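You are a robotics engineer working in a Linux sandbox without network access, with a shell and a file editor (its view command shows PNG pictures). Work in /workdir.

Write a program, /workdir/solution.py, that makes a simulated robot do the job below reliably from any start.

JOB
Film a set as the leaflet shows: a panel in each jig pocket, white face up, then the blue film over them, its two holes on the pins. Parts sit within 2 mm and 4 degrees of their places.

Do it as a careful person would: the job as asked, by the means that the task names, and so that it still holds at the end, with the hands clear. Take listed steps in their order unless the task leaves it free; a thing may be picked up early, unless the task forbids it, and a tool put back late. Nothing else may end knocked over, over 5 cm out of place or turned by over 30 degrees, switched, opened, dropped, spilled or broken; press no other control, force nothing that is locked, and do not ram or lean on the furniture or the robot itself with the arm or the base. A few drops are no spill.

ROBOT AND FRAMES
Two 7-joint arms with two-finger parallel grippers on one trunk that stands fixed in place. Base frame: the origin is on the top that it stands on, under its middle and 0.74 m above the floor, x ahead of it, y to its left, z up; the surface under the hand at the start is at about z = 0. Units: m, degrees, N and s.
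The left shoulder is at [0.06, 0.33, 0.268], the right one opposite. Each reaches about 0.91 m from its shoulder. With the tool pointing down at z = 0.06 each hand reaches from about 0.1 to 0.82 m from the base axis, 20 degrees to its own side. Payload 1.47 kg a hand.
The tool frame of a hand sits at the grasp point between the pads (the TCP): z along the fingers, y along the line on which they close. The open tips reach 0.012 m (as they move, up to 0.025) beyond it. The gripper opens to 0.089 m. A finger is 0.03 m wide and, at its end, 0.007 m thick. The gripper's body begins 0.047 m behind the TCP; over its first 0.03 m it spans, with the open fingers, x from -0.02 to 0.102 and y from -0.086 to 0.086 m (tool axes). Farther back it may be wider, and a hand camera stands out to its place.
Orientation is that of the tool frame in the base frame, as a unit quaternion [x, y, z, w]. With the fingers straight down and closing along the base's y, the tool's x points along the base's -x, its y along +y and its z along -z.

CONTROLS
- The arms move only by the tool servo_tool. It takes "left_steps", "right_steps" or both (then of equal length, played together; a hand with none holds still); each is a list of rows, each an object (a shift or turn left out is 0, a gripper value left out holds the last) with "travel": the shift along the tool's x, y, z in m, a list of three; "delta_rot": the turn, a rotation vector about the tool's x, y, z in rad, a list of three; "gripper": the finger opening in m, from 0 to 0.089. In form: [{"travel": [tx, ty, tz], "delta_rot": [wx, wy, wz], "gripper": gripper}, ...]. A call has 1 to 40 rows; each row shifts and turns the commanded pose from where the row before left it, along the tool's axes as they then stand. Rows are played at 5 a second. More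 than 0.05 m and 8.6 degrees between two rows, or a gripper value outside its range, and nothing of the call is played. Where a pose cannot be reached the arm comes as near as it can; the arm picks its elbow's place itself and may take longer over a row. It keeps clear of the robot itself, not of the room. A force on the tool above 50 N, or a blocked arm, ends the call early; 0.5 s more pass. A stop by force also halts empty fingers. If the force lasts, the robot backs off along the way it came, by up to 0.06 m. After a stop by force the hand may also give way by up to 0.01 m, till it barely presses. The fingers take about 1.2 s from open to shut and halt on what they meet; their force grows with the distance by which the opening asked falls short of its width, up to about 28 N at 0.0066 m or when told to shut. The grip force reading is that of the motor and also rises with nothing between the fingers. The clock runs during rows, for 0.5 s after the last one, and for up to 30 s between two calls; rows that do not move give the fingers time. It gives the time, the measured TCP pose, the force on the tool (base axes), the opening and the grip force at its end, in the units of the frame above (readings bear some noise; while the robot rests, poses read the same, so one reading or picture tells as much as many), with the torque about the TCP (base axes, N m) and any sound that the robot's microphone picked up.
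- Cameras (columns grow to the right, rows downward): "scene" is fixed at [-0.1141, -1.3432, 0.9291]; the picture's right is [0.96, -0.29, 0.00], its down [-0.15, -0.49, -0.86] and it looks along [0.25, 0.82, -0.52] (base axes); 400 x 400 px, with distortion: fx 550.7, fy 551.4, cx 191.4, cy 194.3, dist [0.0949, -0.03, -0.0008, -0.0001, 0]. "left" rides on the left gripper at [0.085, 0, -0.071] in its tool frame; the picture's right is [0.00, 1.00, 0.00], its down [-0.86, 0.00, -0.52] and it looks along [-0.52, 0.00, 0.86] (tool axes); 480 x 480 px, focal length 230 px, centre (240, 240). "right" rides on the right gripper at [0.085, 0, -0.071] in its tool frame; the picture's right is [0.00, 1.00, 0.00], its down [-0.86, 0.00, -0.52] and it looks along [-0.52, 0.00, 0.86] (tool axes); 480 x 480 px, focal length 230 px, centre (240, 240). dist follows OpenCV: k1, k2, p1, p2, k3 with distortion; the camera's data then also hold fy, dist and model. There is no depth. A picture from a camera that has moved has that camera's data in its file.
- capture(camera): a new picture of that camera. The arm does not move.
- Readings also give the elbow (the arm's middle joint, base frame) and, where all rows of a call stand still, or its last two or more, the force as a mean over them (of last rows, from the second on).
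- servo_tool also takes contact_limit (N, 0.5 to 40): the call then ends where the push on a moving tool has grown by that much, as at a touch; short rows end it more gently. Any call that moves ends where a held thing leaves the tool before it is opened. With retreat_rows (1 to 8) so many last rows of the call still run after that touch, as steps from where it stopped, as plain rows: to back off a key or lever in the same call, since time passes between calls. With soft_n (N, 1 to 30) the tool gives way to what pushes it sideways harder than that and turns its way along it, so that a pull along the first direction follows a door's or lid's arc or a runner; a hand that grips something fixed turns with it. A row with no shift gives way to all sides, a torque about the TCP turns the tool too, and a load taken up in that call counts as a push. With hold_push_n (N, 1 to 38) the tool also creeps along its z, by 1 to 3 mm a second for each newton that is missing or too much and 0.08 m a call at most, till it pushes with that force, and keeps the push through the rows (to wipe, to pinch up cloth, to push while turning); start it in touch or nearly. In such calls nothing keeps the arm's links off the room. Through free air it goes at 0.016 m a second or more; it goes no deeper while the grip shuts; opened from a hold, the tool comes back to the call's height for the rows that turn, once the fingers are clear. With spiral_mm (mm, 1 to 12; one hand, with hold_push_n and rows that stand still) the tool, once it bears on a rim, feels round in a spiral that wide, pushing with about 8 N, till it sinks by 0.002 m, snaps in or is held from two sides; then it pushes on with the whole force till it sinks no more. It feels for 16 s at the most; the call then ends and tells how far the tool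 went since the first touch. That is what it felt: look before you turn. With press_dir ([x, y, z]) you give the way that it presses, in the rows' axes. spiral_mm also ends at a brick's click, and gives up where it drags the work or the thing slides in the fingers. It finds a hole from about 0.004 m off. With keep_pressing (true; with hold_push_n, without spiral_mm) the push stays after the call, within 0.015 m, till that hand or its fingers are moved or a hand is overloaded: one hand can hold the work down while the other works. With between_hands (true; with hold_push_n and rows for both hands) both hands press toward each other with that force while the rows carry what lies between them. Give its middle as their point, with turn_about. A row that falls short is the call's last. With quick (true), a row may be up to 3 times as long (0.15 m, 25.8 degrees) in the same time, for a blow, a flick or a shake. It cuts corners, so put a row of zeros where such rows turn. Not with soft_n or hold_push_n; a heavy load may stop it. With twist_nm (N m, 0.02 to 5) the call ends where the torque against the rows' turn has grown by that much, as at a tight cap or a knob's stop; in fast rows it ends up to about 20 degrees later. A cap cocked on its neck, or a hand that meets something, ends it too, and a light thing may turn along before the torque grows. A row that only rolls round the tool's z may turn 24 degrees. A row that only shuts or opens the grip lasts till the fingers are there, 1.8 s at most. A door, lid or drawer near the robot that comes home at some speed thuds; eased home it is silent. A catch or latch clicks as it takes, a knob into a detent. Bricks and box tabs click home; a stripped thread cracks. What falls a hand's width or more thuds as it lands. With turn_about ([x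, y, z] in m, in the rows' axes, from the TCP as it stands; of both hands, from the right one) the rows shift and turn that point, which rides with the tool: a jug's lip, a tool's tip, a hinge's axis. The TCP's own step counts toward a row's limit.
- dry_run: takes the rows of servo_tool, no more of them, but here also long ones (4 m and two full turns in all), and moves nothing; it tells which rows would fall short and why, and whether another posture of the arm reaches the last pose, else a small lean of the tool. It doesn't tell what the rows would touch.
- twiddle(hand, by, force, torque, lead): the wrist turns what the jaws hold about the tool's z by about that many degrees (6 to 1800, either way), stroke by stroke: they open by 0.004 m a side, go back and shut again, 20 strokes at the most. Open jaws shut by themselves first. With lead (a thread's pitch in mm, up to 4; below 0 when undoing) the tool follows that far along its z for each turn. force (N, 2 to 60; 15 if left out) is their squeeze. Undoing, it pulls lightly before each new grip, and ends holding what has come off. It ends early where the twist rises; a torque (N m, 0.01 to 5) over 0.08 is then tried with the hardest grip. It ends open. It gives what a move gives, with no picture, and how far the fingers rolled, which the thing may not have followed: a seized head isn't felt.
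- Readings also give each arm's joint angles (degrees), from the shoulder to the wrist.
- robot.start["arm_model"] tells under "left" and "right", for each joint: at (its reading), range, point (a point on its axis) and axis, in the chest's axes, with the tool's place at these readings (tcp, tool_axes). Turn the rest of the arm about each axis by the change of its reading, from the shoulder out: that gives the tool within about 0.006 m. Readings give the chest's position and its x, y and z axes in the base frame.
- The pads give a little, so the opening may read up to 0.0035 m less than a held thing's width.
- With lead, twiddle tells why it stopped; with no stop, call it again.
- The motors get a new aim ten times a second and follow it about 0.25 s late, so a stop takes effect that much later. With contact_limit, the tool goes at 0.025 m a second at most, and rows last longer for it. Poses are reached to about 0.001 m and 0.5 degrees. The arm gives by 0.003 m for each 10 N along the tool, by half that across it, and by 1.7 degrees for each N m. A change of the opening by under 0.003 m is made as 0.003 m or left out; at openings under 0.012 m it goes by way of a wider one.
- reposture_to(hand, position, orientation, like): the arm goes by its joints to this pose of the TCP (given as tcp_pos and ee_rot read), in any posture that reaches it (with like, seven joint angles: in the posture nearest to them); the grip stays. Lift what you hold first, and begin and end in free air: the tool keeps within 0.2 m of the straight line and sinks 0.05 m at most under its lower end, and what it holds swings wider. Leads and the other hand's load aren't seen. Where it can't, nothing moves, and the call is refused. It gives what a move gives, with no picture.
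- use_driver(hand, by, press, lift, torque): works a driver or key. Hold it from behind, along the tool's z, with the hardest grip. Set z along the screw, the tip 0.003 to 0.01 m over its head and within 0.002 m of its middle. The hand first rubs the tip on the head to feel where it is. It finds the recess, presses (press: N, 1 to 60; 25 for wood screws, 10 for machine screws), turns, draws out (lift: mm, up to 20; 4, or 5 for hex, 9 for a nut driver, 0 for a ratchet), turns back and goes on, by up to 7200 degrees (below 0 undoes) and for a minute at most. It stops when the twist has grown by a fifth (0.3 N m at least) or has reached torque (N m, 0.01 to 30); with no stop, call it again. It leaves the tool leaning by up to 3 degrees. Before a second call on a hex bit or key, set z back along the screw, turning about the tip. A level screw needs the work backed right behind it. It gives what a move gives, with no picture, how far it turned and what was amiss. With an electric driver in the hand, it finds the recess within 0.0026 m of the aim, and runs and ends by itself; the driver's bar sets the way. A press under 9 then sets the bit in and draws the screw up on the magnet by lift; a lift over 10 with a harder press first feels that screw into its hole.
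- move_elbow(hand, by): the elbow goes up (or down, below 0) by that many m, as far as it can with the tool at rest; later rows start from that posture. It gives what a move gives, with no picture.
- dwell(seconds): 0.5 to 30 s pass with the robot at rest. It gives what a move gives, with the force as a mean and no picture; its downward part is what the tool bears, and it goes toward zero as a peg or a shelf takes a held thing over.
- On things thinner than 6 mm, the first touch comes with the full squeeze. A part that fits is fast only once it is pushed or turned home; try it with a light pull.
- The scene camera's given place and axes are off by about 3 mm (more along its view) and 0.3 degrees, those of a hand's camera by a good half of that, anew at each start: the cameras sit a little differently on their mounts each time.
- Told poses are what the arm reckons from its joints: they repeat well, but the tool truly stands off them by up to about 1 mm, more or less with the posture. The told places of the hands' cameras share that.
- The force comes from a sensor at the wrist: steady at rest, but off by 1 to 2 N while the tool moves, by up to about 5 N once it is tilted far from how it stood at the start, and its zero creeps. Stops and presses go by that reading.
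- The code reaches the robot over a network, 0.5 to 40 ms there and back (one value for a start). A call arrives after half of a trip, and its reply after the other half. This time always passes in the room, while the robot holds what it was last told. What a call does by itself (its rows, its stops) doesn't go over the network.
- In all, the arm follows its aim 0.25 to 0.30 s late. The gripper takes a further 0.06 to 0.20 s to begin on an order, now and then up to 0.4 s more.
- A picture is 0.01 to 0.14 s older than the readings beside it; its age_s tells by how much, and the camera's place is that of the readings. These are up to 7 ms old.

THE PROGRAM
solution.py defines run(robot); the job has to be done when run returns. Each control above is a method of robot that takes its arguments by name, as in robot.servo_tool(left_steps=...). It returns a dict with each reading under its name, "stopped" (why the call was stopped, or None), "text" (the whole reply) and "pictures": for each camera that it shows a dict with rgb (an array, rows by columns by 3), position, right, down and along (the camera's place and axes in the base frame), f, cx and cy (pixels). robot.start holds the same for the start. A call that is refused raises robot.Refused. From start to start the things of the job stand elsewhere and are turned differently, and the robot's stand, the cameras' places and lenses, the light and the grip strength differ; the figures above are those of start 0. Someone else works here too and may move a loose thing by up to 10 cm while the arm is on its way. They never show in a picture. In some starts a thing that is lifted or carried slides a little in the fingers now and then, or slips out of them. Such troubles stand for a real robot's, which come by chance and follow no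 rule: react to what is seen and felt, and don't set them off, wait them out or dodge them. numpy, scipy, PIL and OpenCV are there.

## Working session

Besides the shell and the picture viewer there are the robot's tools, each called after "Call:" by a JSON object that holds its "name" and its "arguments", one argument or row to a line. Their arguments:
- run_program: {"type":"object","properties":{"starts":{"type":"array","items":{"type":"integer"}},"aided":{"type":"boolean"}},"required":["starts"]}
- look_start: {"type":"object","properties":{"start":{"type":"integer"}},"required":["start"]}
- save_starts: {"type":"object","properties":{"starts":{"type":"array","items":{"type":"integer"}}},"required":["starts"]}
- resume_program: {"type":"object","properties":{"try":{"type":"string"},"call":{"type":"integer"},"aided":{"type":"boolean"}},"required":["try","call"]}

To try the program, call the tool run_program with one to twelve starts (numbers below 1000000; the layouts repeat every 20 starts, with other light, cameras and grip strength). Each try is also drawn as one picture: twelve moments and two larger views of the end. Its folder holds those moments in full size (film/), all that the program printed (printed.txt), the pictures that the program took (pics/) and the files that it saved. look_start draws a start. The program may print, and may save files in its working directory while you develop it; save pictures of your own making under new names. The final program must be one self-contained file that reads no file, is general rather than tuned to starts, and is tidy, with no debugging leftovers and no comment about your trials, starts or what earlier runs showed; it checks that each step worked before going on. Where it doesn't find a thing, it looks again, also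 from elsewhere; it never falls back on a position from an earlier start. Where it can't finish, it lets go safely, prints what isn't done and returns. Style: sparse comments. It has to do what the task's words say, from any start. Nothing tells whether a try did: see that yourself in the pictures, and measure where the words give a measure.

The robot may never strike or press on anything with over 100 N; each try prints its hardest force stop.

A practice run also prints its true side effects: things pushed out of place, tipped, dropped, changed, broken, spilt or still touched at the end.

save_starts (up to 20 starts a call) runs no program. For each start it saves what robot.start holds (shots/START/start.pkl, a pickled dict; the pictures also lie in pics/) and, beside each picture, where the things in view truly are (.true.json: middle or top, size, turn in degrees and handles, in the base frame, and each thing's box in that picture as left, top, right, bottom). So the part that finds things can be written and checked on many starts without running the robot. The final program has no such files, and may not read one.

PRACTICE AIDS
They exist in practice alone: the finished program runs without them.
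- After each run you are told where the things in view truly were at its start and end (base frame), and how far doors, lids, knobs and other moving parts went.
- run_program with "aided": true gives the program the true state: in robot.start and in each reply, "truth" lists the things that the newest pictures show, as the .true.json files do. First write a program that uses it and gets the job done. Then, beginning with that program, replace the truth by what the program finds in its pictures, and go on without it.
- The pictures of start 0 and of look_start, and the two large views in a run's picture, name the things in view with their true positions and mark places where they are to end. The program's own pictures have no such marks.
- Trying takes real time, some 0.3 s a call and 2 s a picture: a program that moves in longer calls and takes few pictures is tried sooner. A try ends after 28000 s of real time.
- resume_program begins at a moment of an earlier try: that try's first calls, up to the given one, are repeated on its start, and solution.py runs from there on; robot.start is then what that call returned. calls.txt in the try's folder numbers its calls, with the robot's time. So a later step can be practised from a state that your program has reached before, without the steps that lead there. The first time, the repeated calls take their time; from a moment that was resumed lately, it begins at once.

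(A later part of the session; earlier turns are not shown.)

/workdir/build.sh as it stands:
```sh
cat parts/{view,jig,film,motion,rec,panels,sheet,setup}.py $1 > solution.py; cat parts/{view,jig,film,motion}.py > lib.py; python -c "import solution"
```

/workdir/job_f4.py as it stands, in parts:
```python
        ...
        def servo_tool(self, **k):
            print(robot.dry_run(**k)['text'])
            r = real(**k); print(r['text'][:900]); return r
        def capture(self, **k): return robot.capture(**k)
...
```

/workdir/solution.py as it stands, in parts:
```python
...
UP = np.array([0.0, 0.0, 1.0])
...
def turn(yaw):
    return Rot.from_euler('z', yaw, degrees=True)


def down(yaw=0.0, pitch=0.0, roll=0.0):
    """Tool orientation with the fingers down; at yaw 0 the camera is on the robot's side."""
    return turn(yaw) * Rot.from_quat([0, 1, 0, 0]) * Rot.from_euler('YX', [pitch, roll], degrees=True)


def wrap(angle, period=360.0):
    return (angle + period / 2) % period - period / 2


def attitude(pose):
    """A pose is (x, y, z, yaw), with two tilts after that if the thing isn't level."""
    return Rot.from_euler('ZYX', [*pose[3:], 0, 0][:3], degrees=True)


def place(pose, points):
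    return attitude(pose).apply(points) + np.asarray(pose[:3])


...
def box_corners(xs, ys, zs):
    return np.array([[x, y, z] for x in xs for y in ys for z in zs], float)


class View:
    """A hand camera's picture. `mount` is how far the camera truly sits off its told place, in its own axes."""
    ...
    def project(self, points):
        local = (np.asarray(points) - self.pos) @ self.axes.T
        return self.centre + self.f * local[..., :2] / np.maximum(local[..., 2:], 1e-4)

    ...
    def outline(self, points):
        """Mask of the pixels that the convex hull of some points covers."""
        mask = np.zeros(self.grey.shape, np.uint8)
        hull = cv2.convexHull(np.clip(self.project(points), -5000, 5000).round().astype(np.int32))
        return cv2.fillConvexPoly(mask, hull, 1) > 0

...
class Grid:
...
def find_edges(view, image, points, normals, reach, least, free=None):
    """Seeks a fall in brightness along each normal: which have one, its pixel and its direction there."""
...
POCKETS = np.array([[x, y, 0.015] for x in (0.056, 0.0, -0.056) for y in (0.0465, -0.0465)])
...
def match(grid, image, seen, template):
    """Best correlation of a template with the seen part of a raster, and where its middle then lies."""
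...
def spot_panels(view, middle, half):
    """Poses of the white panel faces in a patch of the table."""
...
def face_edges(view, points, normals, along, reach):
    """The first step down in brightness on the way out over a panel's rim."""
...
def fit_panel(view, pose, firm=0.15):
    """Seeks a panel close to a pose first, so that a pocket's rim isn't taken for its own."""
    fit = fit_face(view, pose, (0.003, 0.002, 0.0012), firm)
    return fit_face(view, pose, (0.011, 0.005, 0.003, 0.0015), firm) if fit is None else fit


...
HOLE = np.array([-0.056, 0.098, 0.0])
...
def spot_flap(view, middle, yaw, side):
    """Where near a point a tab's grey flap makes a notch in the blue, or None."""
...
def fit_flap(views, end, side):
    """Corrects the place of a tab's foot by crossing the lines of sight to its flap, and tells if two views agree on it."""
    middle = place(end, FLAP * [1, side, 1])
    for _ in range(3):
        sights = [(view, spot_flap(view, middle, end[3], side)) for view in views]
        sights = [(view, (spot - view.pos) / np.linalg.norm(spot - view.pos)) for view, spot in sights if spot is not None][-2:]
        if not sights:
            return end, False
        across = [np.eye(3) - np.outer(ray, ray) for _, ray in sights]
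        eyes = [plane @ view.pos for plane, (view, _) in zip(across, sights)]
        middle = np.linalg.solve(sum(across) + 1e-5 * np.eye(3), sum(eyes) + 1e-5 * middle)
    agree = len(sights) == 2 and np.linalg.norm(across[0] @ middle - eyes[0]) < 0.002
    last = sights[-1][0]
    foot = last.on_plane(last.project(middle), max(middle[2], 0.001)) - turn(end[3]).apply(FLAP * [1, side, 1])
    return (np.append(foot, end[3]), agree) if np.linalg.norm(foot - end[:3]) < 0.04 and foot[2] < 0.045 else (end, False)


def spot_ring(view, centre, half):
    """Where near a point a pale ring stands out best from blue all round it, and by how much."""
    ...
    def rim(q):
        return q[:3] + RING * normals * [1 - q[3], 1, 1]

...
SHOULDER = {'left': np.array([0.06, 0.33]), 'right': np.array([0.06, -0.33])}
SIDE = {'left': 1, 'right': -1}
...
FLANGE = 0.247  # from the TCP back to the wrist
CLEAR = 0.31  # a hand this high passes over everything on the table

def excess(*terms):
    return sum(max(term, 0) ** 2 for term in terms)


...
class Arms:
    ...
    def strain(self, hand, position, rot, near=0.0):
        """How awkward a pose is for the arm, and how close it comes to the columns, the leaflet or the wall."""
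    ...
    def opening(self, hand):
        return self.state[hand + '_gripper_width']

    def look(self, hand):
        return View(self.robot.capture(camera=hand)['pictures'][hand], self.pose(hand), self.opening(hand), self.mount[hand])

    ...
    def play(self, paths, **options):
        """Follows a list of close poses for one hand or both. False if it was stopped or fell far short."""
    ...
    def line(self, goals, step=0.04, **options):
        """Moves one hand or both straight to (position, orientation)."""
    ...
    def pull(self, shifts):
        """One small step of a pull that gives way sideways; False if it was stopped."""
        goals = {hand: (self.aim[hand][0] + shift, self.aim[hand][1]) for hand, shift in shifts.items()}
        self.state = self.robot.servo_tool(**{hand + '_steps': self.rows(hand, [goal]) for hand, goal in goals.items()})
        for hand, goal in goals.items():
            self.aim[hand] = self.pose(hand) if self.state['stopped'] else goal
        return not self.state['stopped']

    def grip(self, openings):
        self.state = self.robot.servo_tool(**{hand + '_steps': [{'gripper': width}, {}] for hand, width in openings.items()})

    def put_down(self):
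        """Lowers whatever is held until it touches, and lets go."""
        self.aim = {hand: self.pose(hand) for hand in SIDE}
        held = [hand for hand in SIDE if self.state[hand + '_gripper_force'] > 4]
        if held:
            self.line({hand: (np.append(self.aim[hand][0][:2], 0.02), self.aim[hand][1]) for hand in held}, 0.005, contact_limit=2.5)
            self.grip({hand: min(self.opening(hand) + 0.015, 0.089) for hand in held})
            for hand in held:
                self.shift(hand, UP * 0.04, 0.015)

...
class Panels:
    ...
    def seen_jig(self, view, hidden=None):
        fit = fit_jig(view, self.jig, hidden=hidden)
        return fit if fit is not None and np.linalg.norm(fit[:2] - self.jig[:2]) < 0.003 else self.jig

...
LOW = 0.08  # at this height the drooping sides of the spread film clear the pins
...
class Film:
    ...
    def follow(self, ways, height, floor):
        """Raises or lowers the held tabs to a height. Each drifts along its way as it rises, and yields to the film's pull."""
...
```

```bash
cd /workdir && cp solution.py /tmp/before.py && python - <<'EOF'
import glob
pairs = [
("""    for yaw in sorted(range(-24, 25, 4), key=abs):""", None),
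]
def wrap_at(marker, indent_to=None, line_has=None):
    pass
import re
for p in 'view jig film motion panels sheet setup'.split():
    for i, l in enumerate(open(f'parts/{p}.py').read().split('\n')):
        if len(l) > 120 and not re.match(r'\s*(if .*: )?(log|both)\(', l): print(p, i + 1, l)
EOF
```

```text
jig 70         fit = least_squares(lambda q: ((view.project(place(q, points[good])) - pixels[good]) * across[good]).sum(axis=1),
jig 115         good, pixels, across = face_edges(view, place(q[:6], points), rot.apply(normals), rot.apply(np.cross(normals, UP)), reach)
film 37         edges = [find_edges(view, view.blue, place(pose, points), attitude(pose).apply(normals), reach, 0.3) for view in views]
film 72     """Corrects the place of a tab's foot by crossing the lines of sight to its flap, and tells if two views agree on it."""
film 76         sights = [(view, (spot - view.pos) / np.linalg.norm(spot - view.pos)) for view, spot in sights if spot is not None][-2:]
film 85     return (np.append(foot, end[3]), agree) if np.linalg.norm(foot - end[:3]) < 0.04 and foot[2] < 0.045 else (end, False)
film 96         inner, outer = [(radius > low) & (radius < high) & (sector == k) for low, high in ((0.0035, 0.0055), (0.0068, 0.009))]
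film 107     scores = [sum(max(spot_ring(view, place(pose, HOLE * [1, side, 1]), 0.009)[0] for view in views) for side in (1, -1))
film 129         fit = least_squares(lambda q: np.append(((view.project(rim(q)) - pixels) * across).sum(axis=1)[good], (q[2] - centre[2]) * 20),
motion 54         gap = min(min(np.linalg.norm(np.maximum([self.leaflet[0] - p[0], abs(p[1] - self.leaflet[1]) - 0.33], 0)), 0.78 - p[0])
motion 73         return View(self.robot.capture(camera=hand)['pictures'][hand], self.pose(hand), self.opening(hand), self.mount[hand])
motion 114             self.aim[hand] = position + gain * (now - position), rot * Rot.from_rotvec(gain * (rot.inv() * now_rot).as_rotvec())
motion 120         count = int(max(max(np.linalg.norm(shift) / step, np.linalg.norm(spin) / 0.13) for shift, spin in spans.values())) + 1
motion 148         radius = np.minimum(r0 + t * (r1 - r0), (max(self.fence, start[0], position[0]) - 0.06) / np.maximum(np.cos(angle), 0.01))
motion 149         points = np.hstack([SHOULDER[hand] + radius * np.hstack([np.cos(angle), np.sin(angle)]), start[2] + t * (position[2] - start[2])])
motion 154         return self.play({hand: [(points[i], turn(spin * t[i, 0]) * start_rot * Rot.from_rotvec(lean * t[i, 0])) for i in picks]})
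motion 160             if all(np.linalg.norm((self.pose(hand)[0] - position)[:2]) <= within for hand, (position, _) in goals.items()):
motion 172         self.state = self.robot.servo_tool(**{hand + '_steps': [{'gripper': width}, {}] for hand, width in openings.items()})
motion 179             self.line({hand: (np.append(self.aim[hand][0][:2], 0.02), self.aim[hand][1]) for hand in held}, 0.005, contact_limit=2.5)
panels 31     return (np.abs([*off[:2], wrap(panel[3] - jig[3], 180), *panel[4:]]) < slack * np.array([0.0012, 0.0013, 1.2, 2.0, 1.3])).all()
panels 116         return bool(abs(self.arms.opening(grip.hand) - grip.width) < 0.0025 and self.arms.state[grip.hand + '_gripper_force'] > 4)
panels 135             guesses = [panel] + [p for p in spot_panels(view, panel, (0.07, 0.08)) if np.linalg.norm(p[:2] - panel[:2]) < 0.025]
panels 136             fit = next((fit for fit in (fit_panel(view, guess, firm=0.05) for guess in guesses) if fit is not None), None)
panels 190             jig = self.seen_jig(view, view.outline(place(panel, box_corners((-0.022, 0.022), (-0.042, 0.042), (0, -0.003)))))
sheet 68         for beside, dx, dy, yaw in itertools.product(sides, (-0.09, -0.06, -0.03, 0, 0.02), (-0.035, -0.02, 0), (-24, -12, 0, 12, 24)):
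sheet 74             laying = sum(self.arms.strain(hand, position, down(goal[3] + flip), near) for position in (start + UP * 0.2, end))
sheet 91         """Brings the open fingers down beside a tab without pressing the film, which would stick fast. Gives its foot, or None."""
sheet 96         lean = min((15, 0), key=lambda pitch: arms.strain(hand, foot[:3] + UP * 0.14, down(foot[3] + flip, pitch)) - pitch / 10)
sheet 128         """Raises or lowers the held tabs to a height. Each drifts along its way as it rises, and yields to the film's pull."""
sheet 199         freed = self.follow({hand: turn(start[3]).apply([0, -side * 0.2, 0]) for hand, side in SIDE.items()}, LOW, start[2])
sheet 233         """The dropped end sticks to the panel under it: the free hand holds that down while the other lifts the film."""
sheet 245         lines = place(self.jig, box_corners((-0.036, -0.028, 0.03, 0.038), side * ys, [POCKETS[0, 2]])).reshape(4, -1, 3)
sheet 327         """Gets the film off the jig and to where both hands can take it, if such a place is free. True if it was moved."""
```

```bash
cd /workdir && python - <<'EOF'
def sub(p, old, new):
    path = f'parts/{p}.py'
    s = open(path).read()
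    assert s.count(old) == 1, (path, old, s.count(old))
    open(path, 'w').write(s.replace(old, new))

sub('jig', """        fit = least_squares(lambda q: ((view.project(place(q, points[good])) - pixels[good]) * across[good]).sum(axis=1),
""", """        fit = least_squares(lambda q: ((view.project(place(q, points)) - pixels) * across).sum(axis=1)[good],
""")
sub('jig', """        good, pixels, across = face_edges(view, place(q[:6], points), rot.apply(normals), rot.apply(np.cross(normals, UP)), reach)
""", """        along = rot.apply(np.cross(normals, UP))
        good, pixels, across = face_edges(view, place(q[:6], points), rot.apply(normals), along, reach)
""")
sub('film', """        edges = [find_edges(view, view.blue, place(pose, points), attitude(pose).apply(normals), reach, 0.3) for view in views]
""", """        outward = attitude(pose).apply(normals)
        edges = [find_edges(view, view.blue, place(pose, points), outward, reach, 0.3) for view in views]
""")
sub('film', '''"""Corrects the place of a tab's foot by crossing the lines of sight to its flap, and tells if two views agree on it."""''',
 '''"""Corrects a tab's foot by crossing the lines of sight to its flap, and tells if two views agree on it."""''')
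sub('film', """        sights = [(view, spot_flap(view, middle, end[3], side)) for view in views]
        sights = [(view, (spot - view.pos) / np.linalg.norm(spot - view.pos)) for view, spot in sights if spot is not None][-2:]
""", """        spots = [(view, spot_flap(view, middle, end[3], side)) for view in views]
        sights = [(view, (spot - view.pos) / np.linalg.norm(spot - view.pos))
                  for view, spot in spots if spot is not None][-2:]
""")
sub('film', """    return (np.append(foot, end[3]), agree) if np.linalg.norm(foot - end[:3]) < 0.04 and foot[2] < 0.045 else (end, False)
""", """    plausible = np.linalg.norm(foot - end[:3]) < 0.04 and foot[2] < 0.045
    return (np.append(foot, end[3]), agree) if plausible else (end, False)
""")
sub('film', """        inner, outer = [(radius > low) & (radius < high) & (sector == k) for low, high in ((0.0035, 0.0055), (0.0068, 0.009))]
""", """        inner, outer = [(radius > low) & (radius < high) & (sector == k)
                        for low, high in ((0.0035, 0.0055), (0.0068, 0.009))]
""")
sub('film', """    scores = [sum(max(spot_ring(view, place(pose, HOLE * [1, side, 1]), 0.009)[0] for view in views) for side in (1, -1))
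              for pose in turns]
""", """    scores = [sum(max(spot_ring(view, place(pose, HOLE * [1, side, 1]), 0.009)[0] for view in views)
                  for side in (1, -1)) for pose in turns]
""")
sub('film', """        fit = least_squares(lambda q: np.append(((view.project(rim(q)) - pixels) * across).sum(axis=1)[good], (q[2] - centre[2]) * 20),
""", """        fit = least_squares(lambda q: np.append(((view.project(rim(q)) - pixels) * across).sum(axis=1)[good],
                                                (q[2] - centre[2]) * 20),
""")
sub('motion', """        gap = min(min(np.linalg.norm(np.maximum([self.leaflet[0] - p[0], abs(p[1] - self.leaflet[1]) - 0.33], 0)), 0.78 - p[0])
                  for p in parts)
""", """        gap = min(min(excess(self.leaflet[0] - x, abs(y - self.leaflet[1]) - 0.33) ** 0.5, WALL - x) for x, y, _ in parts)
""".replace("for x, y, _ in parts)", "\n                  for x, y, _ in parts)").replace("WALL - x) \n", "WALL - x)\n"))
sub('motion', """CLEAR = 0.31 """, """WALL = 0.78
CLEAR = 0.31 """)
sub('motion', """        return View(self.robot.capture(camera=hand)['pictures'][hand], self.pose(hand), self.opening(hand), self.mount[hand])
""", """        picture = self.robot.capture(camera=hand)['pictures'][hand]
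        return View(picture, self.pose(hand), self.opening(hand), self.mount[hand])
""")
sub('motion', """            self.aim[hand] = position + gain * (now - position), rot * Rot.from_rotvec(gain * (rot.inv() * now_rot).as_rotvec())
""", """            twist = (rot.inv() * now_rot).as_rotvec()
            self.aim[hand] = position + gain * (now - position), rot * Rot.from_rotvec(gain * twist)
""")
sub('motion', """        count = int(max(max(np.linalg.norm(shift) / step, np.linalg.norm(spin) / 0.13) for shift, spin in spans.values())) + 1
""", """        count = 1 + max(int(max(np.linalg.norm(shift) / step, np.linalg.norm(spin) / 0.13))
                        for shift, spin in spans.values())
""")
sub('motion', """        radius = np.minimum(r0 + t * (r1 - r0), (max(self.fence, start[0], position[0]) - 0.06) / np.maximum(np.cos(angle), 0.01))
        points = np.hstack([SHOULDER[hand] + radius * np.hstack([np.cos(angle), np.sin(angle)]), start[2] + t * (position[2] - start[2])])
""", """        room = max(self.fence, start[0], position[0]) - SHOULDER[hand][0]
        radius = np.minimum(r0 + t * (r1 - r0), room / np.maximum(np.cos(angle), 0.01))
        points = np.hstack([SHOULDER[hand] + radius * np.hstack([np.cos(angle), np.sin(angle)]),
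                            start[2] + t * (position[2] - start[2])])
""")
sub('motion', """        return self.play({hand: [(points[i], turn(spin * t[i, 0]) * start_rot * Rot.from_rotvec(lean * t[i, 0])) for i in picks]})
""", """        return self.play({hand: [(points[i], turn(spin * t[i, 0]) * start_rot * Rot.from_rotvec(lean * t[i, 0]))
                                 for i in picks]})
""")
sub('motion', """            if all(np.linalg.norm((self.pose(hand)[0] - position)[:2]) <= within for hand, (position, _) in goals.items()):
""", """            if all(np.linalg.norm((self.pose(hand)[0] - goal[0])[:2]) <= within for hand, goal in goals.items()):
""")
sub('motion', """        self.state = self.robot.servo_tool(**{hand + '_steps': [{'gripper': width}, {}] for hand, width in openings.items()})
""", """        steps = {hand + '_steps': [{'gripper': width}, {}] for hand, width in openings.items()}
        self.state = self.robot.servo_tool(**steps)
""")
sub('motion', """        held = [hand for hand in SIDE if self.state[hand + '_gripper_force'] > 4]
""", """        held = [hand for hand in SIDE if self.squeezes(hand)]
""")
sub('motion', """            self.line({hand: (np.append(self.aim[hand][0][:2], 0.02), self.aim[hand][1]) for hand in held}, 0.005, contact_limit=2.5)
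""", """            goals = {hand: (np.append(self.aim[hand][0][:2], 0.02), self.aim[hand][1]) for hand in held}
            self.line(goals, 0.005, contact_limit=2.5)
""")
sub('motion', """    def look(self, hand):
""", """    def squeezes(self, hand):
        return self.state[hand + '_gripper_force'] > 4

    def look(self, hand):
""")
sub('panels', """    return (np.abs([*off[:2], wrap(panel[3] - jig[3], 180), *panel[4:]]) < slack * np.array([0.0012, 0.0013, 1.2, 2.0, 1.3])).all()
""", """    errors = np.abs([*off[:2], wrap(panel[3] - jig[3], 180), *panel[4:]])
    return (errors < slack * np.array([0.0012, 0.0013, 1.2, 2.0, 1.3])).all()
""")
sub('panels', """        return bool(abs(self.arms.opening(grip.hand) - grip.width) < 0.0025 and self.arms.state[grip.hand + '_gripper_force'] > 4)
""", """        return bool(abs(self.arms.opening(grip.hand) - grip.width) < 0.0025 and self.arms.squeezes(grip.hand))
""")
sub('panels', """            guesses = [panel] + [p for p in spot_panels(view, panel, (0.07, 0.08)) if np.linalg.norm(p[:2] - panel[:2]) < 0.025]
            fit = next((fit for fit in (fit_panel(view, guess, firm=0.05) for guess in guesses) if fit is not None), None)
""", """            close = [p for p in spot_panels(view, panel, (0.07, 0.08)) if np.linalg.norm(p[:2] - panel[:2]) < 0.025]
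            fits = (fit_panel(view, guess, firm=0.05) for guess in [panel] + close)
            fit = next((fit for fit in fits if fit is not None), None)
""")
sub('panels', """            jig = self.seen_jig(view, view.outline(place(panel, box_corners((-0.022, 0.022), (-0.042, 0.042), (0, -0.003)))))
""", """            hidden = view.outline(place(panel, box_corners((-0.022, 0.022), (-0.042, 0.042), (0, -0.003))))
            jig = self.seen_jig(view, hidden)
""")
sub('sheet', """        for beside, dx, dy, yaw in itertools.product(sides, (-0.09, -0.06, -0.03, 0, 0.02), (-0.035, -0.02, 0), (-24, -12, 0, 12, 24)):
""", """        for beside, dx, dy, yaw in itertools.product(sides, (-0.09, -0.06, -0.03, 0, 0.02), (-0.035, -0.02, 0),
                                                     (-24, -12, 0, 12, 24)):
""")
sub('sheet', """            laying = sum(self.arms.strain(hand, position, down(goal[3] + flip), near) for position in (start + UP * 0.2, end))
""", """            laying = sum(self.arms.strain(hand, point, down(goal[3] + flip), near) for point in (start + UP * 0.2, end))
""")
sub('sheet', '''"""Brings the open fingers down beside a tab without pressing the film, which would stick fast. Gives its foot, or None."""''',
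 '''"""Brings the open fingers round a tab without pressing the film, which would stick. Gives its foot, or None."""''')
sub('sheet', """        lean = min((15, 0), key=lambda pitch: arms.strain(hand, foot[:3] + UP * 0.14, down(foot[3] + flip, pitch)) - pitch / 10)
""", """        above = foot[:3] + UP * 0.14
        lean = min((15, 0), key=lambda pitch: arms.strain(hand, above, down(foot[3] + flip, pitch)) - pitch / 10)
""")
sub('sheet', '''"""Raises or lowers the held tabs to a height. Each drifts along its way as it rises, and yields to the film's pull."""''',
 '''"""Raises or lowers the held tabs to a height. Each drifts along its way and yields to the film's pull."""''')
sub('sheet', """        freed = self.follow({hand: turn(start[3]).apply([0, -side * 0.2, 0]) for hand, side in SIDE.items()}, LOW, start[2])
""", """        inward = {hand: turn(start[3]).apply([0, -side * 0.2, 0]) for hand, side in SIDE.items()}
        freed = self.follow(inward, LOW, start[2])
""")
sub('sheet', '''"""The dropped end sticks to the panel under it: the free hand holds that down while the other lifts the film."""''',
 '''"""A dropped end sticks to the panel under it: the free hand holds that down while the other lifts the film."""''')
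sub('sheet', """        lines = place(self.jig, box_corners((-0.036, -0.028, 0.03, 0.038), side * ys, [POCKETS[0, 2]])).reshape(4, -1, 3)
""", """        lines = box_corners((-0.036, -0.028, 0.03, 0.038), side * ys, [POCKETS[0, 2]])
        lines = place(self.jig, lines).reshape(4, -1, 3)
""")
sub('sheet', '''"""Gets the film off the jig and to where both hands can take it, if such a place is free. True if it was moved."""''',
 '''"""Gets the film off the jig and, if there is room, to where both hands can take it. True if it was moved."""''')
EOF
python clean.py; python -c "import solution"; sed -n 455,480p solution.py
```

```text
unused {'_', 'run', '__init__'}
1249 lines; []
leftovers []


def wrist(hand, position, yaw, near=0.0):
    """About what the last joint reads with the elbow up; past its range the elbow has to swing out."""
    return near + wrap(SIDE[hand] * (yaw - polar(hand, position)[1]) - 180 - near)


class Arms:
    """Moves the hands in the base frame, keeping track of the pose that each was last told."""

    def __init__(self, robot):
        self.robot, self.state = robot, robot.start
        self.aim = {hand: self.pose(hand) for hand in SIDE}
        self.mount = {hand: np.zeros(3) for hand in SIDE}
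        self.fence, self.leaflet = 0.3, None

    def keep_off_leaflet(self, jig):
        """The leaflet stands somewhere in a strip behind the jig."""
        self.fence, self.leaflet = jig[0] + 0.03, jig[:2] + [0.14, 0]

    def strain(self, hand, position, rot, near=0.0):
        """How awkward a pose is for the arm, and how close it comes to the columns, the leaflet or the wall."""
        radius = np.linalg.norm(position - rot.apply([0, 0, FLANGE]) - [*SHOULDER[hand], SHOULDER_HEIGHT])
        parts = position, position + rot.apply(CAMERA_PLACE)
        gap = min(min(excess(self.leaflet[0] - x, abs(y - self.leaflet[1]) - 0.33) ** 0.5, WALL - x)
                  for x, y, _ in parts)
```

```bash
cd /workdir && bash build.sh
```

```text
(no output)
```

Call:
{"name": "run_program", "arguments": {
  "starts": [41,42,43,44,45,46,47,48,49,50]
}}

```text
start 41: the program ran to its end; ended at 386 s after 321 calls; force stops 0; side effects: none; picture: runs/057_start41/film.png
truly, at the start (base frame, m): framed light panel middle [0.424, 0.295, 0.014], turned -95.0 degrees; framed light panel middle [0.417, 0.199, 0.014], turned -90.0 degrees; framed light panel middle [0.349, 0.303, 0.014], turned -92.0 degrees; framed light panel middle [0.351, 0.198, 0.014], turned -93.0 degrees; framed light panel middle [0.284, 0.298, 0.014], turned -86.0 degrees; framed light panel middle [0.282, 0.197, 0.014], turned -90.0 degrees; blue tabbed film middle [0.216, -0.538, 0.013], turned 99.0 degrees; filming leaflet middle [0.592, -0.114, 0.133], turned -97.0 degrees
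truly, at the end (base frame, m): blue tabbed film middle [0.351, -0.02, 0.028], turned -90.0 degrees
  no fit in hand
  no fit in hand
Done: six panels are seated and the film lies on both pins.

start 42: the program ran to its end; ended at 389 s after 338 calls; force stops 0; side effects: none; picture: runs/057_start42/film.png
truly, at the start (base frame, m): framed light panel middle [0.419, 0.251, 0.014], turned -90.0 degrees; framed light panel middle [0.417, 0.155, 0.014], turned -80.0 degrees; framed light panel middle [0.349, 0.252, 0.014], turned -92.0 degrees; framed light panel middle [0.346, 0.157, 0.014], turned -94.0 degrees; framed light panel middle [0.283, 0.252, 0.014], turned -88.0 degrees; framed light panel middle [0.286, 0.153, 0.014], turned -92.0 degrees; blue tabbed film middle [0.618, -0.46, 0.013], turned -6.0 degrees; filming leaflet middle [0.625, -0.053, 0.133], turned -89.0 degrees
truly, at the end (base frame, m): blue tabbed film middle [0.351, -0.07, 0.029], turned -90.0 degrees
  no fit in hand
  [short] left [ 293.81 -116.14   43.13] 0.5 0.1 stopped in row 1 (left hand): the held thing left the tool; the commanded pose is now the  [66.1, 18.2, -2.2, 133.6, 47.0, 13.4, -70.4]
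  LOST
  no fit in hand
Done: six panels are seated and the film lies on both pins.

start 43: the program ran to its end; ended at 393 s after 321 calls; force stops 0; side effects: none; picture: runs/057_start43/film.png
truly, at the start (base frame, m): framed light panel middle [0.419, 0.151, 0.014], turned -90.0 degrees; framed light panel middle [0.419, 0.049, 0.014], turned -90.0 degrees; framed light panel middle [0.344, 0.147, 0.014], turned -91.0 degrees; framed light panel middle [0.35, 0.046, 0.014], turned -91.0 degrees; framed light panel middle [0.283, 0.152, 0.014], turned -88.0 degrees; framed light panel middle [0.278, 0.057, 0.014], turned -95.0 degrees; blue tabbed film middle [0.153, -0.578, 0.013], turned 125.0 degrees; filming leaflet middle [0.61, -0.172, 0.133], turned -91.0 degrees
truly, at the end (base frame, m): blue tabbed film middle [0.351, -0.17, 0.029], turned -90.0 degrees
  [short] left [354.02 -49.7   51.06] 9.5 1.5  [15.6, 22.5, 37.5, 125.3, -21.4, 37.2, -112.4]
  [short] right [ 347.   -274.6    63.06] 5.0 0.9  [12.2, -15.2, -0.8, 164.4, 0.8, 30.1, -169.2]
  [short] left [354.02 -49.7   51.06] 9.3 1.4  [15.7, 22.5, 37.5, 125.3, -21.5, 37.3, -112.4]
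  [short] right [ 347.   -274.6    63.06] 5.1 1.0  [12.2, -15.2, -0.8, 164.4, 0.8, 30.0, -169.1]
Done: six panels are seated and the film lies on both pins.

start 44: the program ran to its end; ended at 386 s after 333 calls; force stops 0; side effects: none; picture: runs/057_start44/film.png
truly, at the start (base frame, m): framed light panel middle [0.425, 0.45, 0.014], turned -96.0 degrees; framed light panel middle [0.411, 0.349, 0.014], turned -98.0 degrees; framed light panel middle [0.346, 0.447, 0.014], turned -84.0 degrees; framed light panel middle [0.35, 0.346, 0.014], turned -91.0 degrees; framed light panel middle [0.283, 0.452, 0.014], turned -88.0 degrees; framed light panel middle [0.271, 0.354, 0.014], turned -90.0 degrees; blue tabbed film middle [0.194, -0.142, 0.015], turned -103.0 degrees; filming leaflet middle [0.576, 0.062, 0.133], turned -90.0 degrees
truly, at the end (base frame, m): blue tabbed film middle [0.35, 0.13, 0.028], turned -90.0 degrees
  [short] right [ 350.  -179.1  219. ] 0.2 0.4 stopped in row 1 (right hand): the held thing left the tool; the commanded pose is now the [9.4, -28.8, 16.2, 144.4, 8.7, 63.8, -160.5]
  touched [ 353.98 -311.19   25.93   -1.86]
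Done: six panels are seated and the film lies on both pins.

start 45: the program ran to its end; ended at 390 s after 340 calls; force stops 0; side effects: none; picture: runs/057_start45/film.png
truly, at the start (base frame, m): framed light panel middle [0.408, 0.147, 0.014], turned -89.0 degrees; framed light panel middle [0.409, 0.052, 0.014], turned -92.0 degrees; framed light panel middle [0.349, 0.153, 0.014], turned -92.0 degrees; framed light panel middle [0.35, 0.046, 0.014], turned -91.0 degrees; framed light panel middle [0.283, 0.152, 0.014], turned -88.0 degrees; framed light panel middle [0.284, 0.055, 0.014], turned -86.0 degrees; blue tabbed film middle [0.171, -0.493, 0.017], turned -10.0 degrees; filming leaflet middle [0.582, -0.263, 0.133], turned -92.0 degrees
truly, at the end (base frame, m): blue tabbed film middle [0.351, -0.17, 0.029], turned -90.0 degrees
  no fit in hand
  no fit in hand
  no fit in hand
  no fit in hand
Done: six panels are seated and the film lies on both pins.

start 46: the program ran to its end; ended at 455 s after 416 calls; force stops 0; side effects: none; picture: runs/057_start46/film.png
truly, at the start (base frame, m): framed light panel middle [0.411, 0.292, 0.014], turned -91.0 degrees; framed light panel middle [0.417, 0.199, 0.014], turned -90.0 degrees; framed light panel middle [0.347, 0.299, 0.014], turned -87.0 degrees; framed light panel middle [0.357, 0.197, 0.014], turned -92.0 degrees; framed light panel middle [0.274, 0.298, 0.014], turned -91.0 degrees; framed light panel middle [0.282, 0.197, 0.014], turned -90.0 degrees; blue tabbed film middle [0.522, -0.535, 0.013], turned -73.0 degrees; filming leaflet middle [0.584, -0.137, 0.133], turned -89.0 degrees
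truly, at the end (base frame, m): blue tabbed film middle [0.35, -0.02, 0.028], turned -90.0 degrees
  [short] right [ 342.29 -306.29  218.99] 94.2 145.0 stopped in row 12 (right hand): the held thing left the tool; the commanded pose is now th [-13.7, -28.4, 2.1, 145.2, 1.2, 63.0, -35.3]
Done: six panels are seated and the film lies on both pins.

start 47: the program ran to its end; ended at 480 s after 429 calls; force stops 0; side effects: none; picture: runs/057_start47/film.png
truly, at the start (base frame, m): framed light panel middle [0.423, 0.45, 0.014], turned -89.0 degrees; framed light panel middle [0.414, 0.356, 0.014], turned -87.0 degrees; framed light panel middle [0.349, 0.453, 0.014], turned -92.0 degrees; framed light panel middle [0.35, 0.346, 0.014], turned -91.0 degrees; framed light panel middle [0.283, 0.452, 0.014], turned -88.0 degrees; framed light panel middle [0.279, 0.352, 0.014], turned -93.0 degrees; blue tabbed film middle [0.595, -0.35, 0.013], turned 155.0 degrees; filming leaflet middle [0.616, 0.171, 0.133], turned -92.0 degrees
truly, at the end (base frame, m): blue tabbed film middle [0.351, 0.13, 0.028], turned -90.0 degrees
  [short] left [350.42 232.81 229.  ] 4.5 0.1 stopped in row 14 (right hand): the held thing left the tool; the commanded pose is now th [10.7, -32.8, 7.6, 146.2, 4.4, 66.5, -164.6]
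  [short] right [350.75  27.31 229.  ] 3.9 0.2 stopped in row 14 (right hand): the held thing left the tool; the commanded pose is now th [17.6, -2.3, 32.5, 118.9, 1.2, 63.1, -130.4]
Done: six panels are seated and the film lies on both pins.

start 48: the program ran to its end; ended at 395 s after 320 calls; force stops 0; side effects: none; picture: runs/057_start48/film.png
truly, at the start (base frame, m): framed light panel middle [0.369, 0.101, 0.014], turned -90.0 degrees; framed light panel middle [0.367, -0.001, 0.014], turned -90.0 degrees; framed light panel middle [0.299, 0.102, 0.014], turned -92.0 degrees; framed light panel middle [0.3, -0.004, 0.014], turned -91.0 degrees; framed light panel middle [0.236, 0.096, 0.014], turned -89.0 degrees; framed light panel middle [0.232, -0.003, 0.014], turned -90.0 degrees; blue tabbed film middle [0.022, -0.554, 0.013], turned 149.0 degrees; filming leaflet middle [0.521, -0.139, 0.133], turned -90.0 degrees
truly, at the end (base frame, m): blue tabbed film middle [0.3, -0.221, 0.028], turned -90.0 degrees
Done: six panels are seated and the film lies on both pins.

start 49: the program ran to its end; ended at 364 s after 313 calls; force stops 1, the hardest at 57 N; side effects: none; picture: runs/057_start49/film.png
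truly, at the start (base frame, m): framed light panel middle [0.359, 0.245, 0.014], turned -92.0 degrees; framed light panel middle [0.367, 0.149, 0.014], turned -90.0 degrees; framed light panel middle [0.299, 0.252, 0.014], turned -92.0 degrees; framed light panel middle [0.296, 0.153, 0.014], turned -87.0 degrees; framed light panel middle [0.228, 0.252, 0.014], turned -92.0 degrees; framed light panel middle [0.232, 0.147, 0.014], turned -90.0 degrees; blue tabbed film middle [0.554, -0.449, 0.013], turned -154.0 degrees; filming leaflet middle [0.575, -0.023, 0.133], turned -92.0 degrees
truly, at the end (base frame, m): blue tabbed film middle [0.3, -0.07, 0.028], turned -90.0 degrees
  [short] left [310.05  46.88  48.75] 14.4 1.2  [-78.8, -4.6, 130.3, 148.3, 8.4, 28.1, -136.5]
  [short] right [ 299.26 -174.47   50.24] 0.3 0.7  [40.7, -13.3, -8.9, 165.7, -3.2, 27.9, -144.9]
  [short] left [310.05  46.88  48.75] 10.6 1.6  [-79.8, -4.8, 130.2, 147.5, 10.0, 28.8, -138.8]
  [short] right [ 299.26 -174.47   50.24] 0.6 0.8  [40.8, -13.3, -9.1, 165.6, -3.0, 27.9, -145.3]
Done: six panels are seated and the film lies on both pins.

start 50: the program ran to its end; ended at 607 s after 504 calls; force stops 0; side effects: none; picture: runs/057_start50/film.png
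truly, at the start (base frame, m): framed light panel middle [0.369, 0.201, 0.014], turned -90.0 degrees; framed light panel middle [0.364, 0.105, 0.014], turned -83.0 degrees; framed light panel middle [0.292, 0.2, 0.014], turned -90.0 degrees; framed light panel middle [0.305, 0.102, 0.014], turned -86.0 degrees; framed light panel middle [0.228, 0.203, 0.014], turned -89.0 degrees; framed light panel middle [0.246, 0.106, 0.014], turned -92.0 degrees; blue tabbed film middle [0.03, -0.561, 0.013], turned -135.0 degrees; filming leaflet middle [0.533, -0.071, 0.133], turned -95.0 degrees
truly, at the end (base frame, m): blue tabbed film middle [0.301, -0.12, 0.028], turned -90.0 degrees
  [short] right [300.58 187.16 219.11] 444.9 125.0 stopped in row 37 (right hand): the held thing left the tool; the commanded pose is now th [-19.8, -44.2, 29.6, 150.8, 21.2, 71.0, -59.8]
  [short] left [300.66 -17.19 229.  ] 163.5 0.4 stopped in row 6 (right hand): the held thing left the tool; the commanded pose is now the [22.9, -34.2, 12.7, 146.7, 7.3, 67.3, -149.4]
  [short] right [ 300.42 -222.69  229.  ] 165.2 0.3 stopped in row 6 (right hand): the held thing left the tool; the commanded pose is now the [12.8, -24.9, 32.2, 137.3, 14.4, 64.6, -143.7]
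  touched [322.33  34.17   8.93  -0.34]
Done: six panels are seated and the film lies on both pins.
```

```bash
cd /workdir && for s in 49 43; do echo "=== $s"; grep "  lay \|short\|check\|stop\|lift" runs/057_start$s/log.txt | cut -c1-170 | head -60; done
```

```text
=== 49
  lift [ 324. -313.   80.  -12.] [(0.0007, array([0.6, 0.3, 0.1])), (0.0007, array([-0.5,  0.1,  0.4]))]
  lift [ 320. -276.  200.  -10.] [(0.0007, array([ 0.3,  0.4, -0.4])), (0.0007, array([0. , 0.1, 0.1]))]
  lift [301. -70. 200.  -0.] [(0.0007, array([-0.4,  0.9,  0.2])), (0.0007, array([0.4, 0. , 0.2]))]
  lift [301. -70.  80.  -0.] [(0.0007, array([0.5, 0.6, 0.1])), (0.0014, array([-0.9,  0.1,  0.2]))]
  lay 0 left 60.0 (array([ 5.4, -0.4, 42.9]), 0.01) [ 2.  -2.3  0. ]  
  lay 0 right 60.0 (array([ 7.4, -0.9, 39.4]), -0.0) [-1.4  2.1  0.6]  
  lay 1 left 46.7 (array([-0.8,  0.9, 31.6]), 0.01) [0.7 1.2 0.1]  
  lay 1 right 50.2 (array([-0.2, -0. , 28.8]), 0.0) [ 0.3 -1.2  0.3]  
  lay 2 left 43.7 (array([-0.9,  0.7, 29.5]), -0.0) [1.3 2.1 0. ]  
  lay 2 right 47.2 (array([-0.8, -0.3, 29.1]), 0.01) [ 1.  -2.1  0.8]  
  lay 3 left 40.7 (array([-0.9, -0.4, 27.9]), -0.02) [ 0.2 -0.2  0.2]  
  lay 3 right 44.2 (array([-1.3, -0.3, 26.2]), -0.02) [ 0.5 -0.1  0.4]  
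  lay 4 left 37.7 (array([-0.4,  0.3, 26. ]), -0.04) [ 0.2 -0.3  0.1]  
  lay 4 right 41.2 (array([-0.2,  0.4, 24.4]), -0.03) [0.3 0.1 0.1]  
  lay 5 left 34.7 None [-0.3 -0.2 -0.2]  
  lay 5 right 38.2 None [0.9 0.1 0.1]  
  lay 6 left 32.7 (array([-3.1,  0.2, 28.8]), -0.18) [-0.4 -0.5  0.1]  
  lay 6 right 36.2 (array([-1.4, -0.1, 22.8]), -0.05) [ 1.3 -0.2  0.1]  
  lay 7 left 31.7 (array([ 0.8,  0.7, 24.9]), -0.03) [-1.6 -0.5  0.1]  
  lay 7 right 33.2 (array([-0.5,  0.1, 22.1]), -0.04) [ 2.1 -1.9  0.4] T 
  lay 8 left 28.7 (array([-0.2, -0.8, 23.3]), -0.04) [-1.9  0.2  0.4]  
  lay 8 right 30.2 (array([-0.9,  0.1, 21.3]), -0.03) [ 2.1 -0.2  0.6] T 
  lay 9 left 25.7 (array([-0.6,  0.3, 20.6]), -0.03) [-0.4 -0.4  0. ] T 
  lay 9 right 27.2 (array([-0.9, -0.5, 19. ]), -0.03) [2.3 0.2 0.4] T 
  lay 10 left 22.7 (array([-0.5,  0.3, 19.4]), -0.04) [ 0.3 -0.4  0.2] T 
  lay 10 right 24.2 (array([-0.7, -0.3, 18.2]), -0.01) [0.4 0.5 0.2] T 
  lay 11 left 19.7 (array([ -9.2, -11.4,  50. ]), 0.54) [-0.9  2.3  3. ]  L
  lay 11 right 21.2 (array([-0.3, -0.5, 16.6]), 0.0) [ 0.9 -1.4  0.7] T 
  [short] left [310.05  46.88  48.75] 14.4 1.2  [-78.8, -4.6, 130.3, 148.3, 8.4, 28.1, -136.5]
  [short] right [ 299.26 -174.47   50.24] 0.3 0.7  [40.7, -13.3, -8.9, 165.7, -3.2, 27.9, -144.9]
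  [short] left [310.05  46.88  48.75] 10.6 1.6  [-79.8, -4.8, 130.2, 147.5, 10.0, 28.8, -138.8]
  [short] right [ 299.26 -174.47   50.24] 0.6 0.8  [40.8, -13.3, -9.1, 165.6, -3.0, 27.9, -145.3]
  [short] left [310.05  46.88  48.75] 10.9 2.4 stopped in row 1 (left hand): the force on the tool passed its limit at 57 N (the readings [-78.4, -4.2, 128.6, 148.1, 10.0
  [short] right [ 299.26 -174.47   50.24] 0.5 0.9 stopped in row 1 (left hand): the force on the tool passed its limit at 57 N (the readings [41.0, -13.3, -9.3, 165.6, -2
  lay 12 left 19.7 (array([-1.1,  0.6, 19.2]), -0.01) [ 2.9 -1.1  0.5] T 
  lay 12 right 21.2 (array([-0.4,  0. , 16.9]), 0.01) [-1.2  0.2  0.7] T 
  lay 13 left 16.7 (array([-0.7,  0.6, 16.5]), 0.01) [ 0.9 -0.4  4.2] T L
  lay 13 right 18.2 (array([ 0.4,  0.1, 15.8]), 0.0) [-2.  -0.5  5.5] T L
  check {1: array([0.86]), -1: array([0.56])}
=== 43
  lift [351.  92.  80.   0.] [(0.0008, array([-0.1,  0.1, -0.1])), (0.0008, array([ 0.1, -0.6,  0.3]))]
  lift [351.  92. 200.   0.] [(0.0008, array([-0.7,  0.3, -0.4])), (0.0008, array([1.1, 0.2, 0.2]))]
  lift [ 351. -169.  200.    0.] [(0.0013, array([ 0.2,  0.3, -0.2])), (0.0008, array([ 0.2, -0.5,  0.3]))]
  lift [ 351. -169.   80.    0.] [(0.0013, array([ 1.2,  0.3, -0.2])), (0.0008, array([-0.9, -0.3,  0.2]))]
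  lay 0 left 60.0 (array([ 5.6,  0. , 42.9]), 0.01) [ 0.1 -0.2  0.1]  
  lay 0 right 60.0 (array([ 6.4,  0.3, 42.5]), -0.01) [-0.2  0.   0.3]  
  lay 1 left 46.7 (array([-0.4,  0.1, 30.4]), 0.01) [ 0.3 -0.6 -0.2]  
  lay 1 right 47.1 (array([-0.2, -0.3, 30.4]), -0.01) [-0.2  0.5  0.1]  
  lay 2 left 43.7 (array([-0.5, -0. , 28.7]), -0.01) [-0.3 -0.3  0.1]  
  lay 2 right 44.1 (array([-0.8, -0.6, 28.2]), -0.03) [0.2 0.5 0.2]  
  lay 3 left 40.7 (array([-0.9, -0.7, 28.1]), -0.02) [-0.6  0.2  0.2]  
  lay 3 right 41.1 (array([-0.7, -0.3, 27. ]), -0.04) [0.3 0.1 0.1]  
  lay 4 left 37.7 (array([-0.5,  0.2, 25.2]), -0.02) [-1.  -0.2  0.1]  
  lay 4 right 38.1 None [1.1 0.  0.5]  
  lay 5 left 34.7 (array([ -6.7, -14.6,  60.1]), 0.46) [-0.9 -0.1  0.1]  
  lay 5 right 36.1 None [ 0.7  0.3 -0.2]  
  [short] left [354.02 -49.7   51.06] 9.5 1.5  [15.6, 22.5, 37.5, 125.3, -21.4, 37.2, -112.4]
  [short] right [ 347.   -274.6    63.06] 5.0 0.9  [12.2, -15.2, -0.8, 164.4, 0.8, 30.1, -169.2]
  [short] left [354.02 -49.7   51.06] 9.3 1.4  [15.7, 22.5, 37.5, 125.3, -21.5, 37.3, -112.4]
  [short] right [ 347.   -274.6    63.06] 5.1 1.0  [12.2, -15.2, -0.8, 164.4, 0.8, 30.0, -169.1]
  [short] left [354.02 -49.7   51.06] 9.3 1.4  [15.7, 22.5, 37.5, 125.3, -21.5, 37.3, -112.4]
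  [short] right [ 347.   -274.6    63.06] 5.1 1.0  [12.2, -15.2, -0.8, 164.4, 0.8, 30.0, -169.1]
  lay 6 left 22.1 (array([ 2.9,  6. , 25.5]), 0.0) [ -2.8 -14.4   1.2]  
  lay 6 right 34.1 (array([ 1.6,  6.3, 29.8]), -0.04) [ 2.4 14.2 -1. ]  
  lay 7 left 21.4 (array([-0.9, -0.7, 18.9]), -0.01) [-1.6  3.   0.1] T 
  lay 7 right 33.1 (array([-0.2,  1.9, 28.2]), -0.03) [ 1.3 -2.6  1. ]  
  lay 8 left 21.4 (array([-0.9, -0.5, 19.4]), -0.01) [-1.8 -1.   0.1] T 
  lay 8 right 32.1 (array([-0.7, -0.3, 25.8]), -0.03) [ 0.9  1.1 -0.2]  
  lay 9 left 21.4 (array([ 0.2, -0.2, 18.8]), -0.02) [-2.5 -0.5  0.1] T 
  lay 9 right 29.1 (array([-0.6,  0.3, 25. ]), -0.03) [ 0.3 -0.5 -0.5]  
  lay 10 left 21.4 (array([ 0.1, -0.2, 18.8]), -0.02) [-2.6  0.1  0.3] T 
  lay 10 right 26.1 (array([-0.5, -0.2, 24.6]), -0.02) [-0.7 -0.5  0.1]  
  lay 11 left 21.4 (array([-0.3, -0.5, 19.1]), -0.02) [-2.2 -0.1  0. ] T 
  lay 11 right 23.1 (array([-0.2, -0.7, 21.2]), -0.02) [-2.3  0.3  0.1] T 
  lay 12 left 21.4 (array([ 0.1,  0.1, 19.2]), -0.02) [-1.5 -1.5  0.2] T 
  lay 12 right 20.1 (array([-0.6,  0.3, 18.7]), -0.01) [-0.2 -2.4  0.3] T 
  lay 13 left 18.4 (array([ 0.2, -0. , 16.9]), -0.02) [-0.4  2.3  2.3] T L
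  lay 13 right 17.1 (array([-0.4, -0.5, 18.2]), -0.01) [-0.4 -1.2  3.1] T L
  check {1: array([0.35]), -1: array([0.24])}
```

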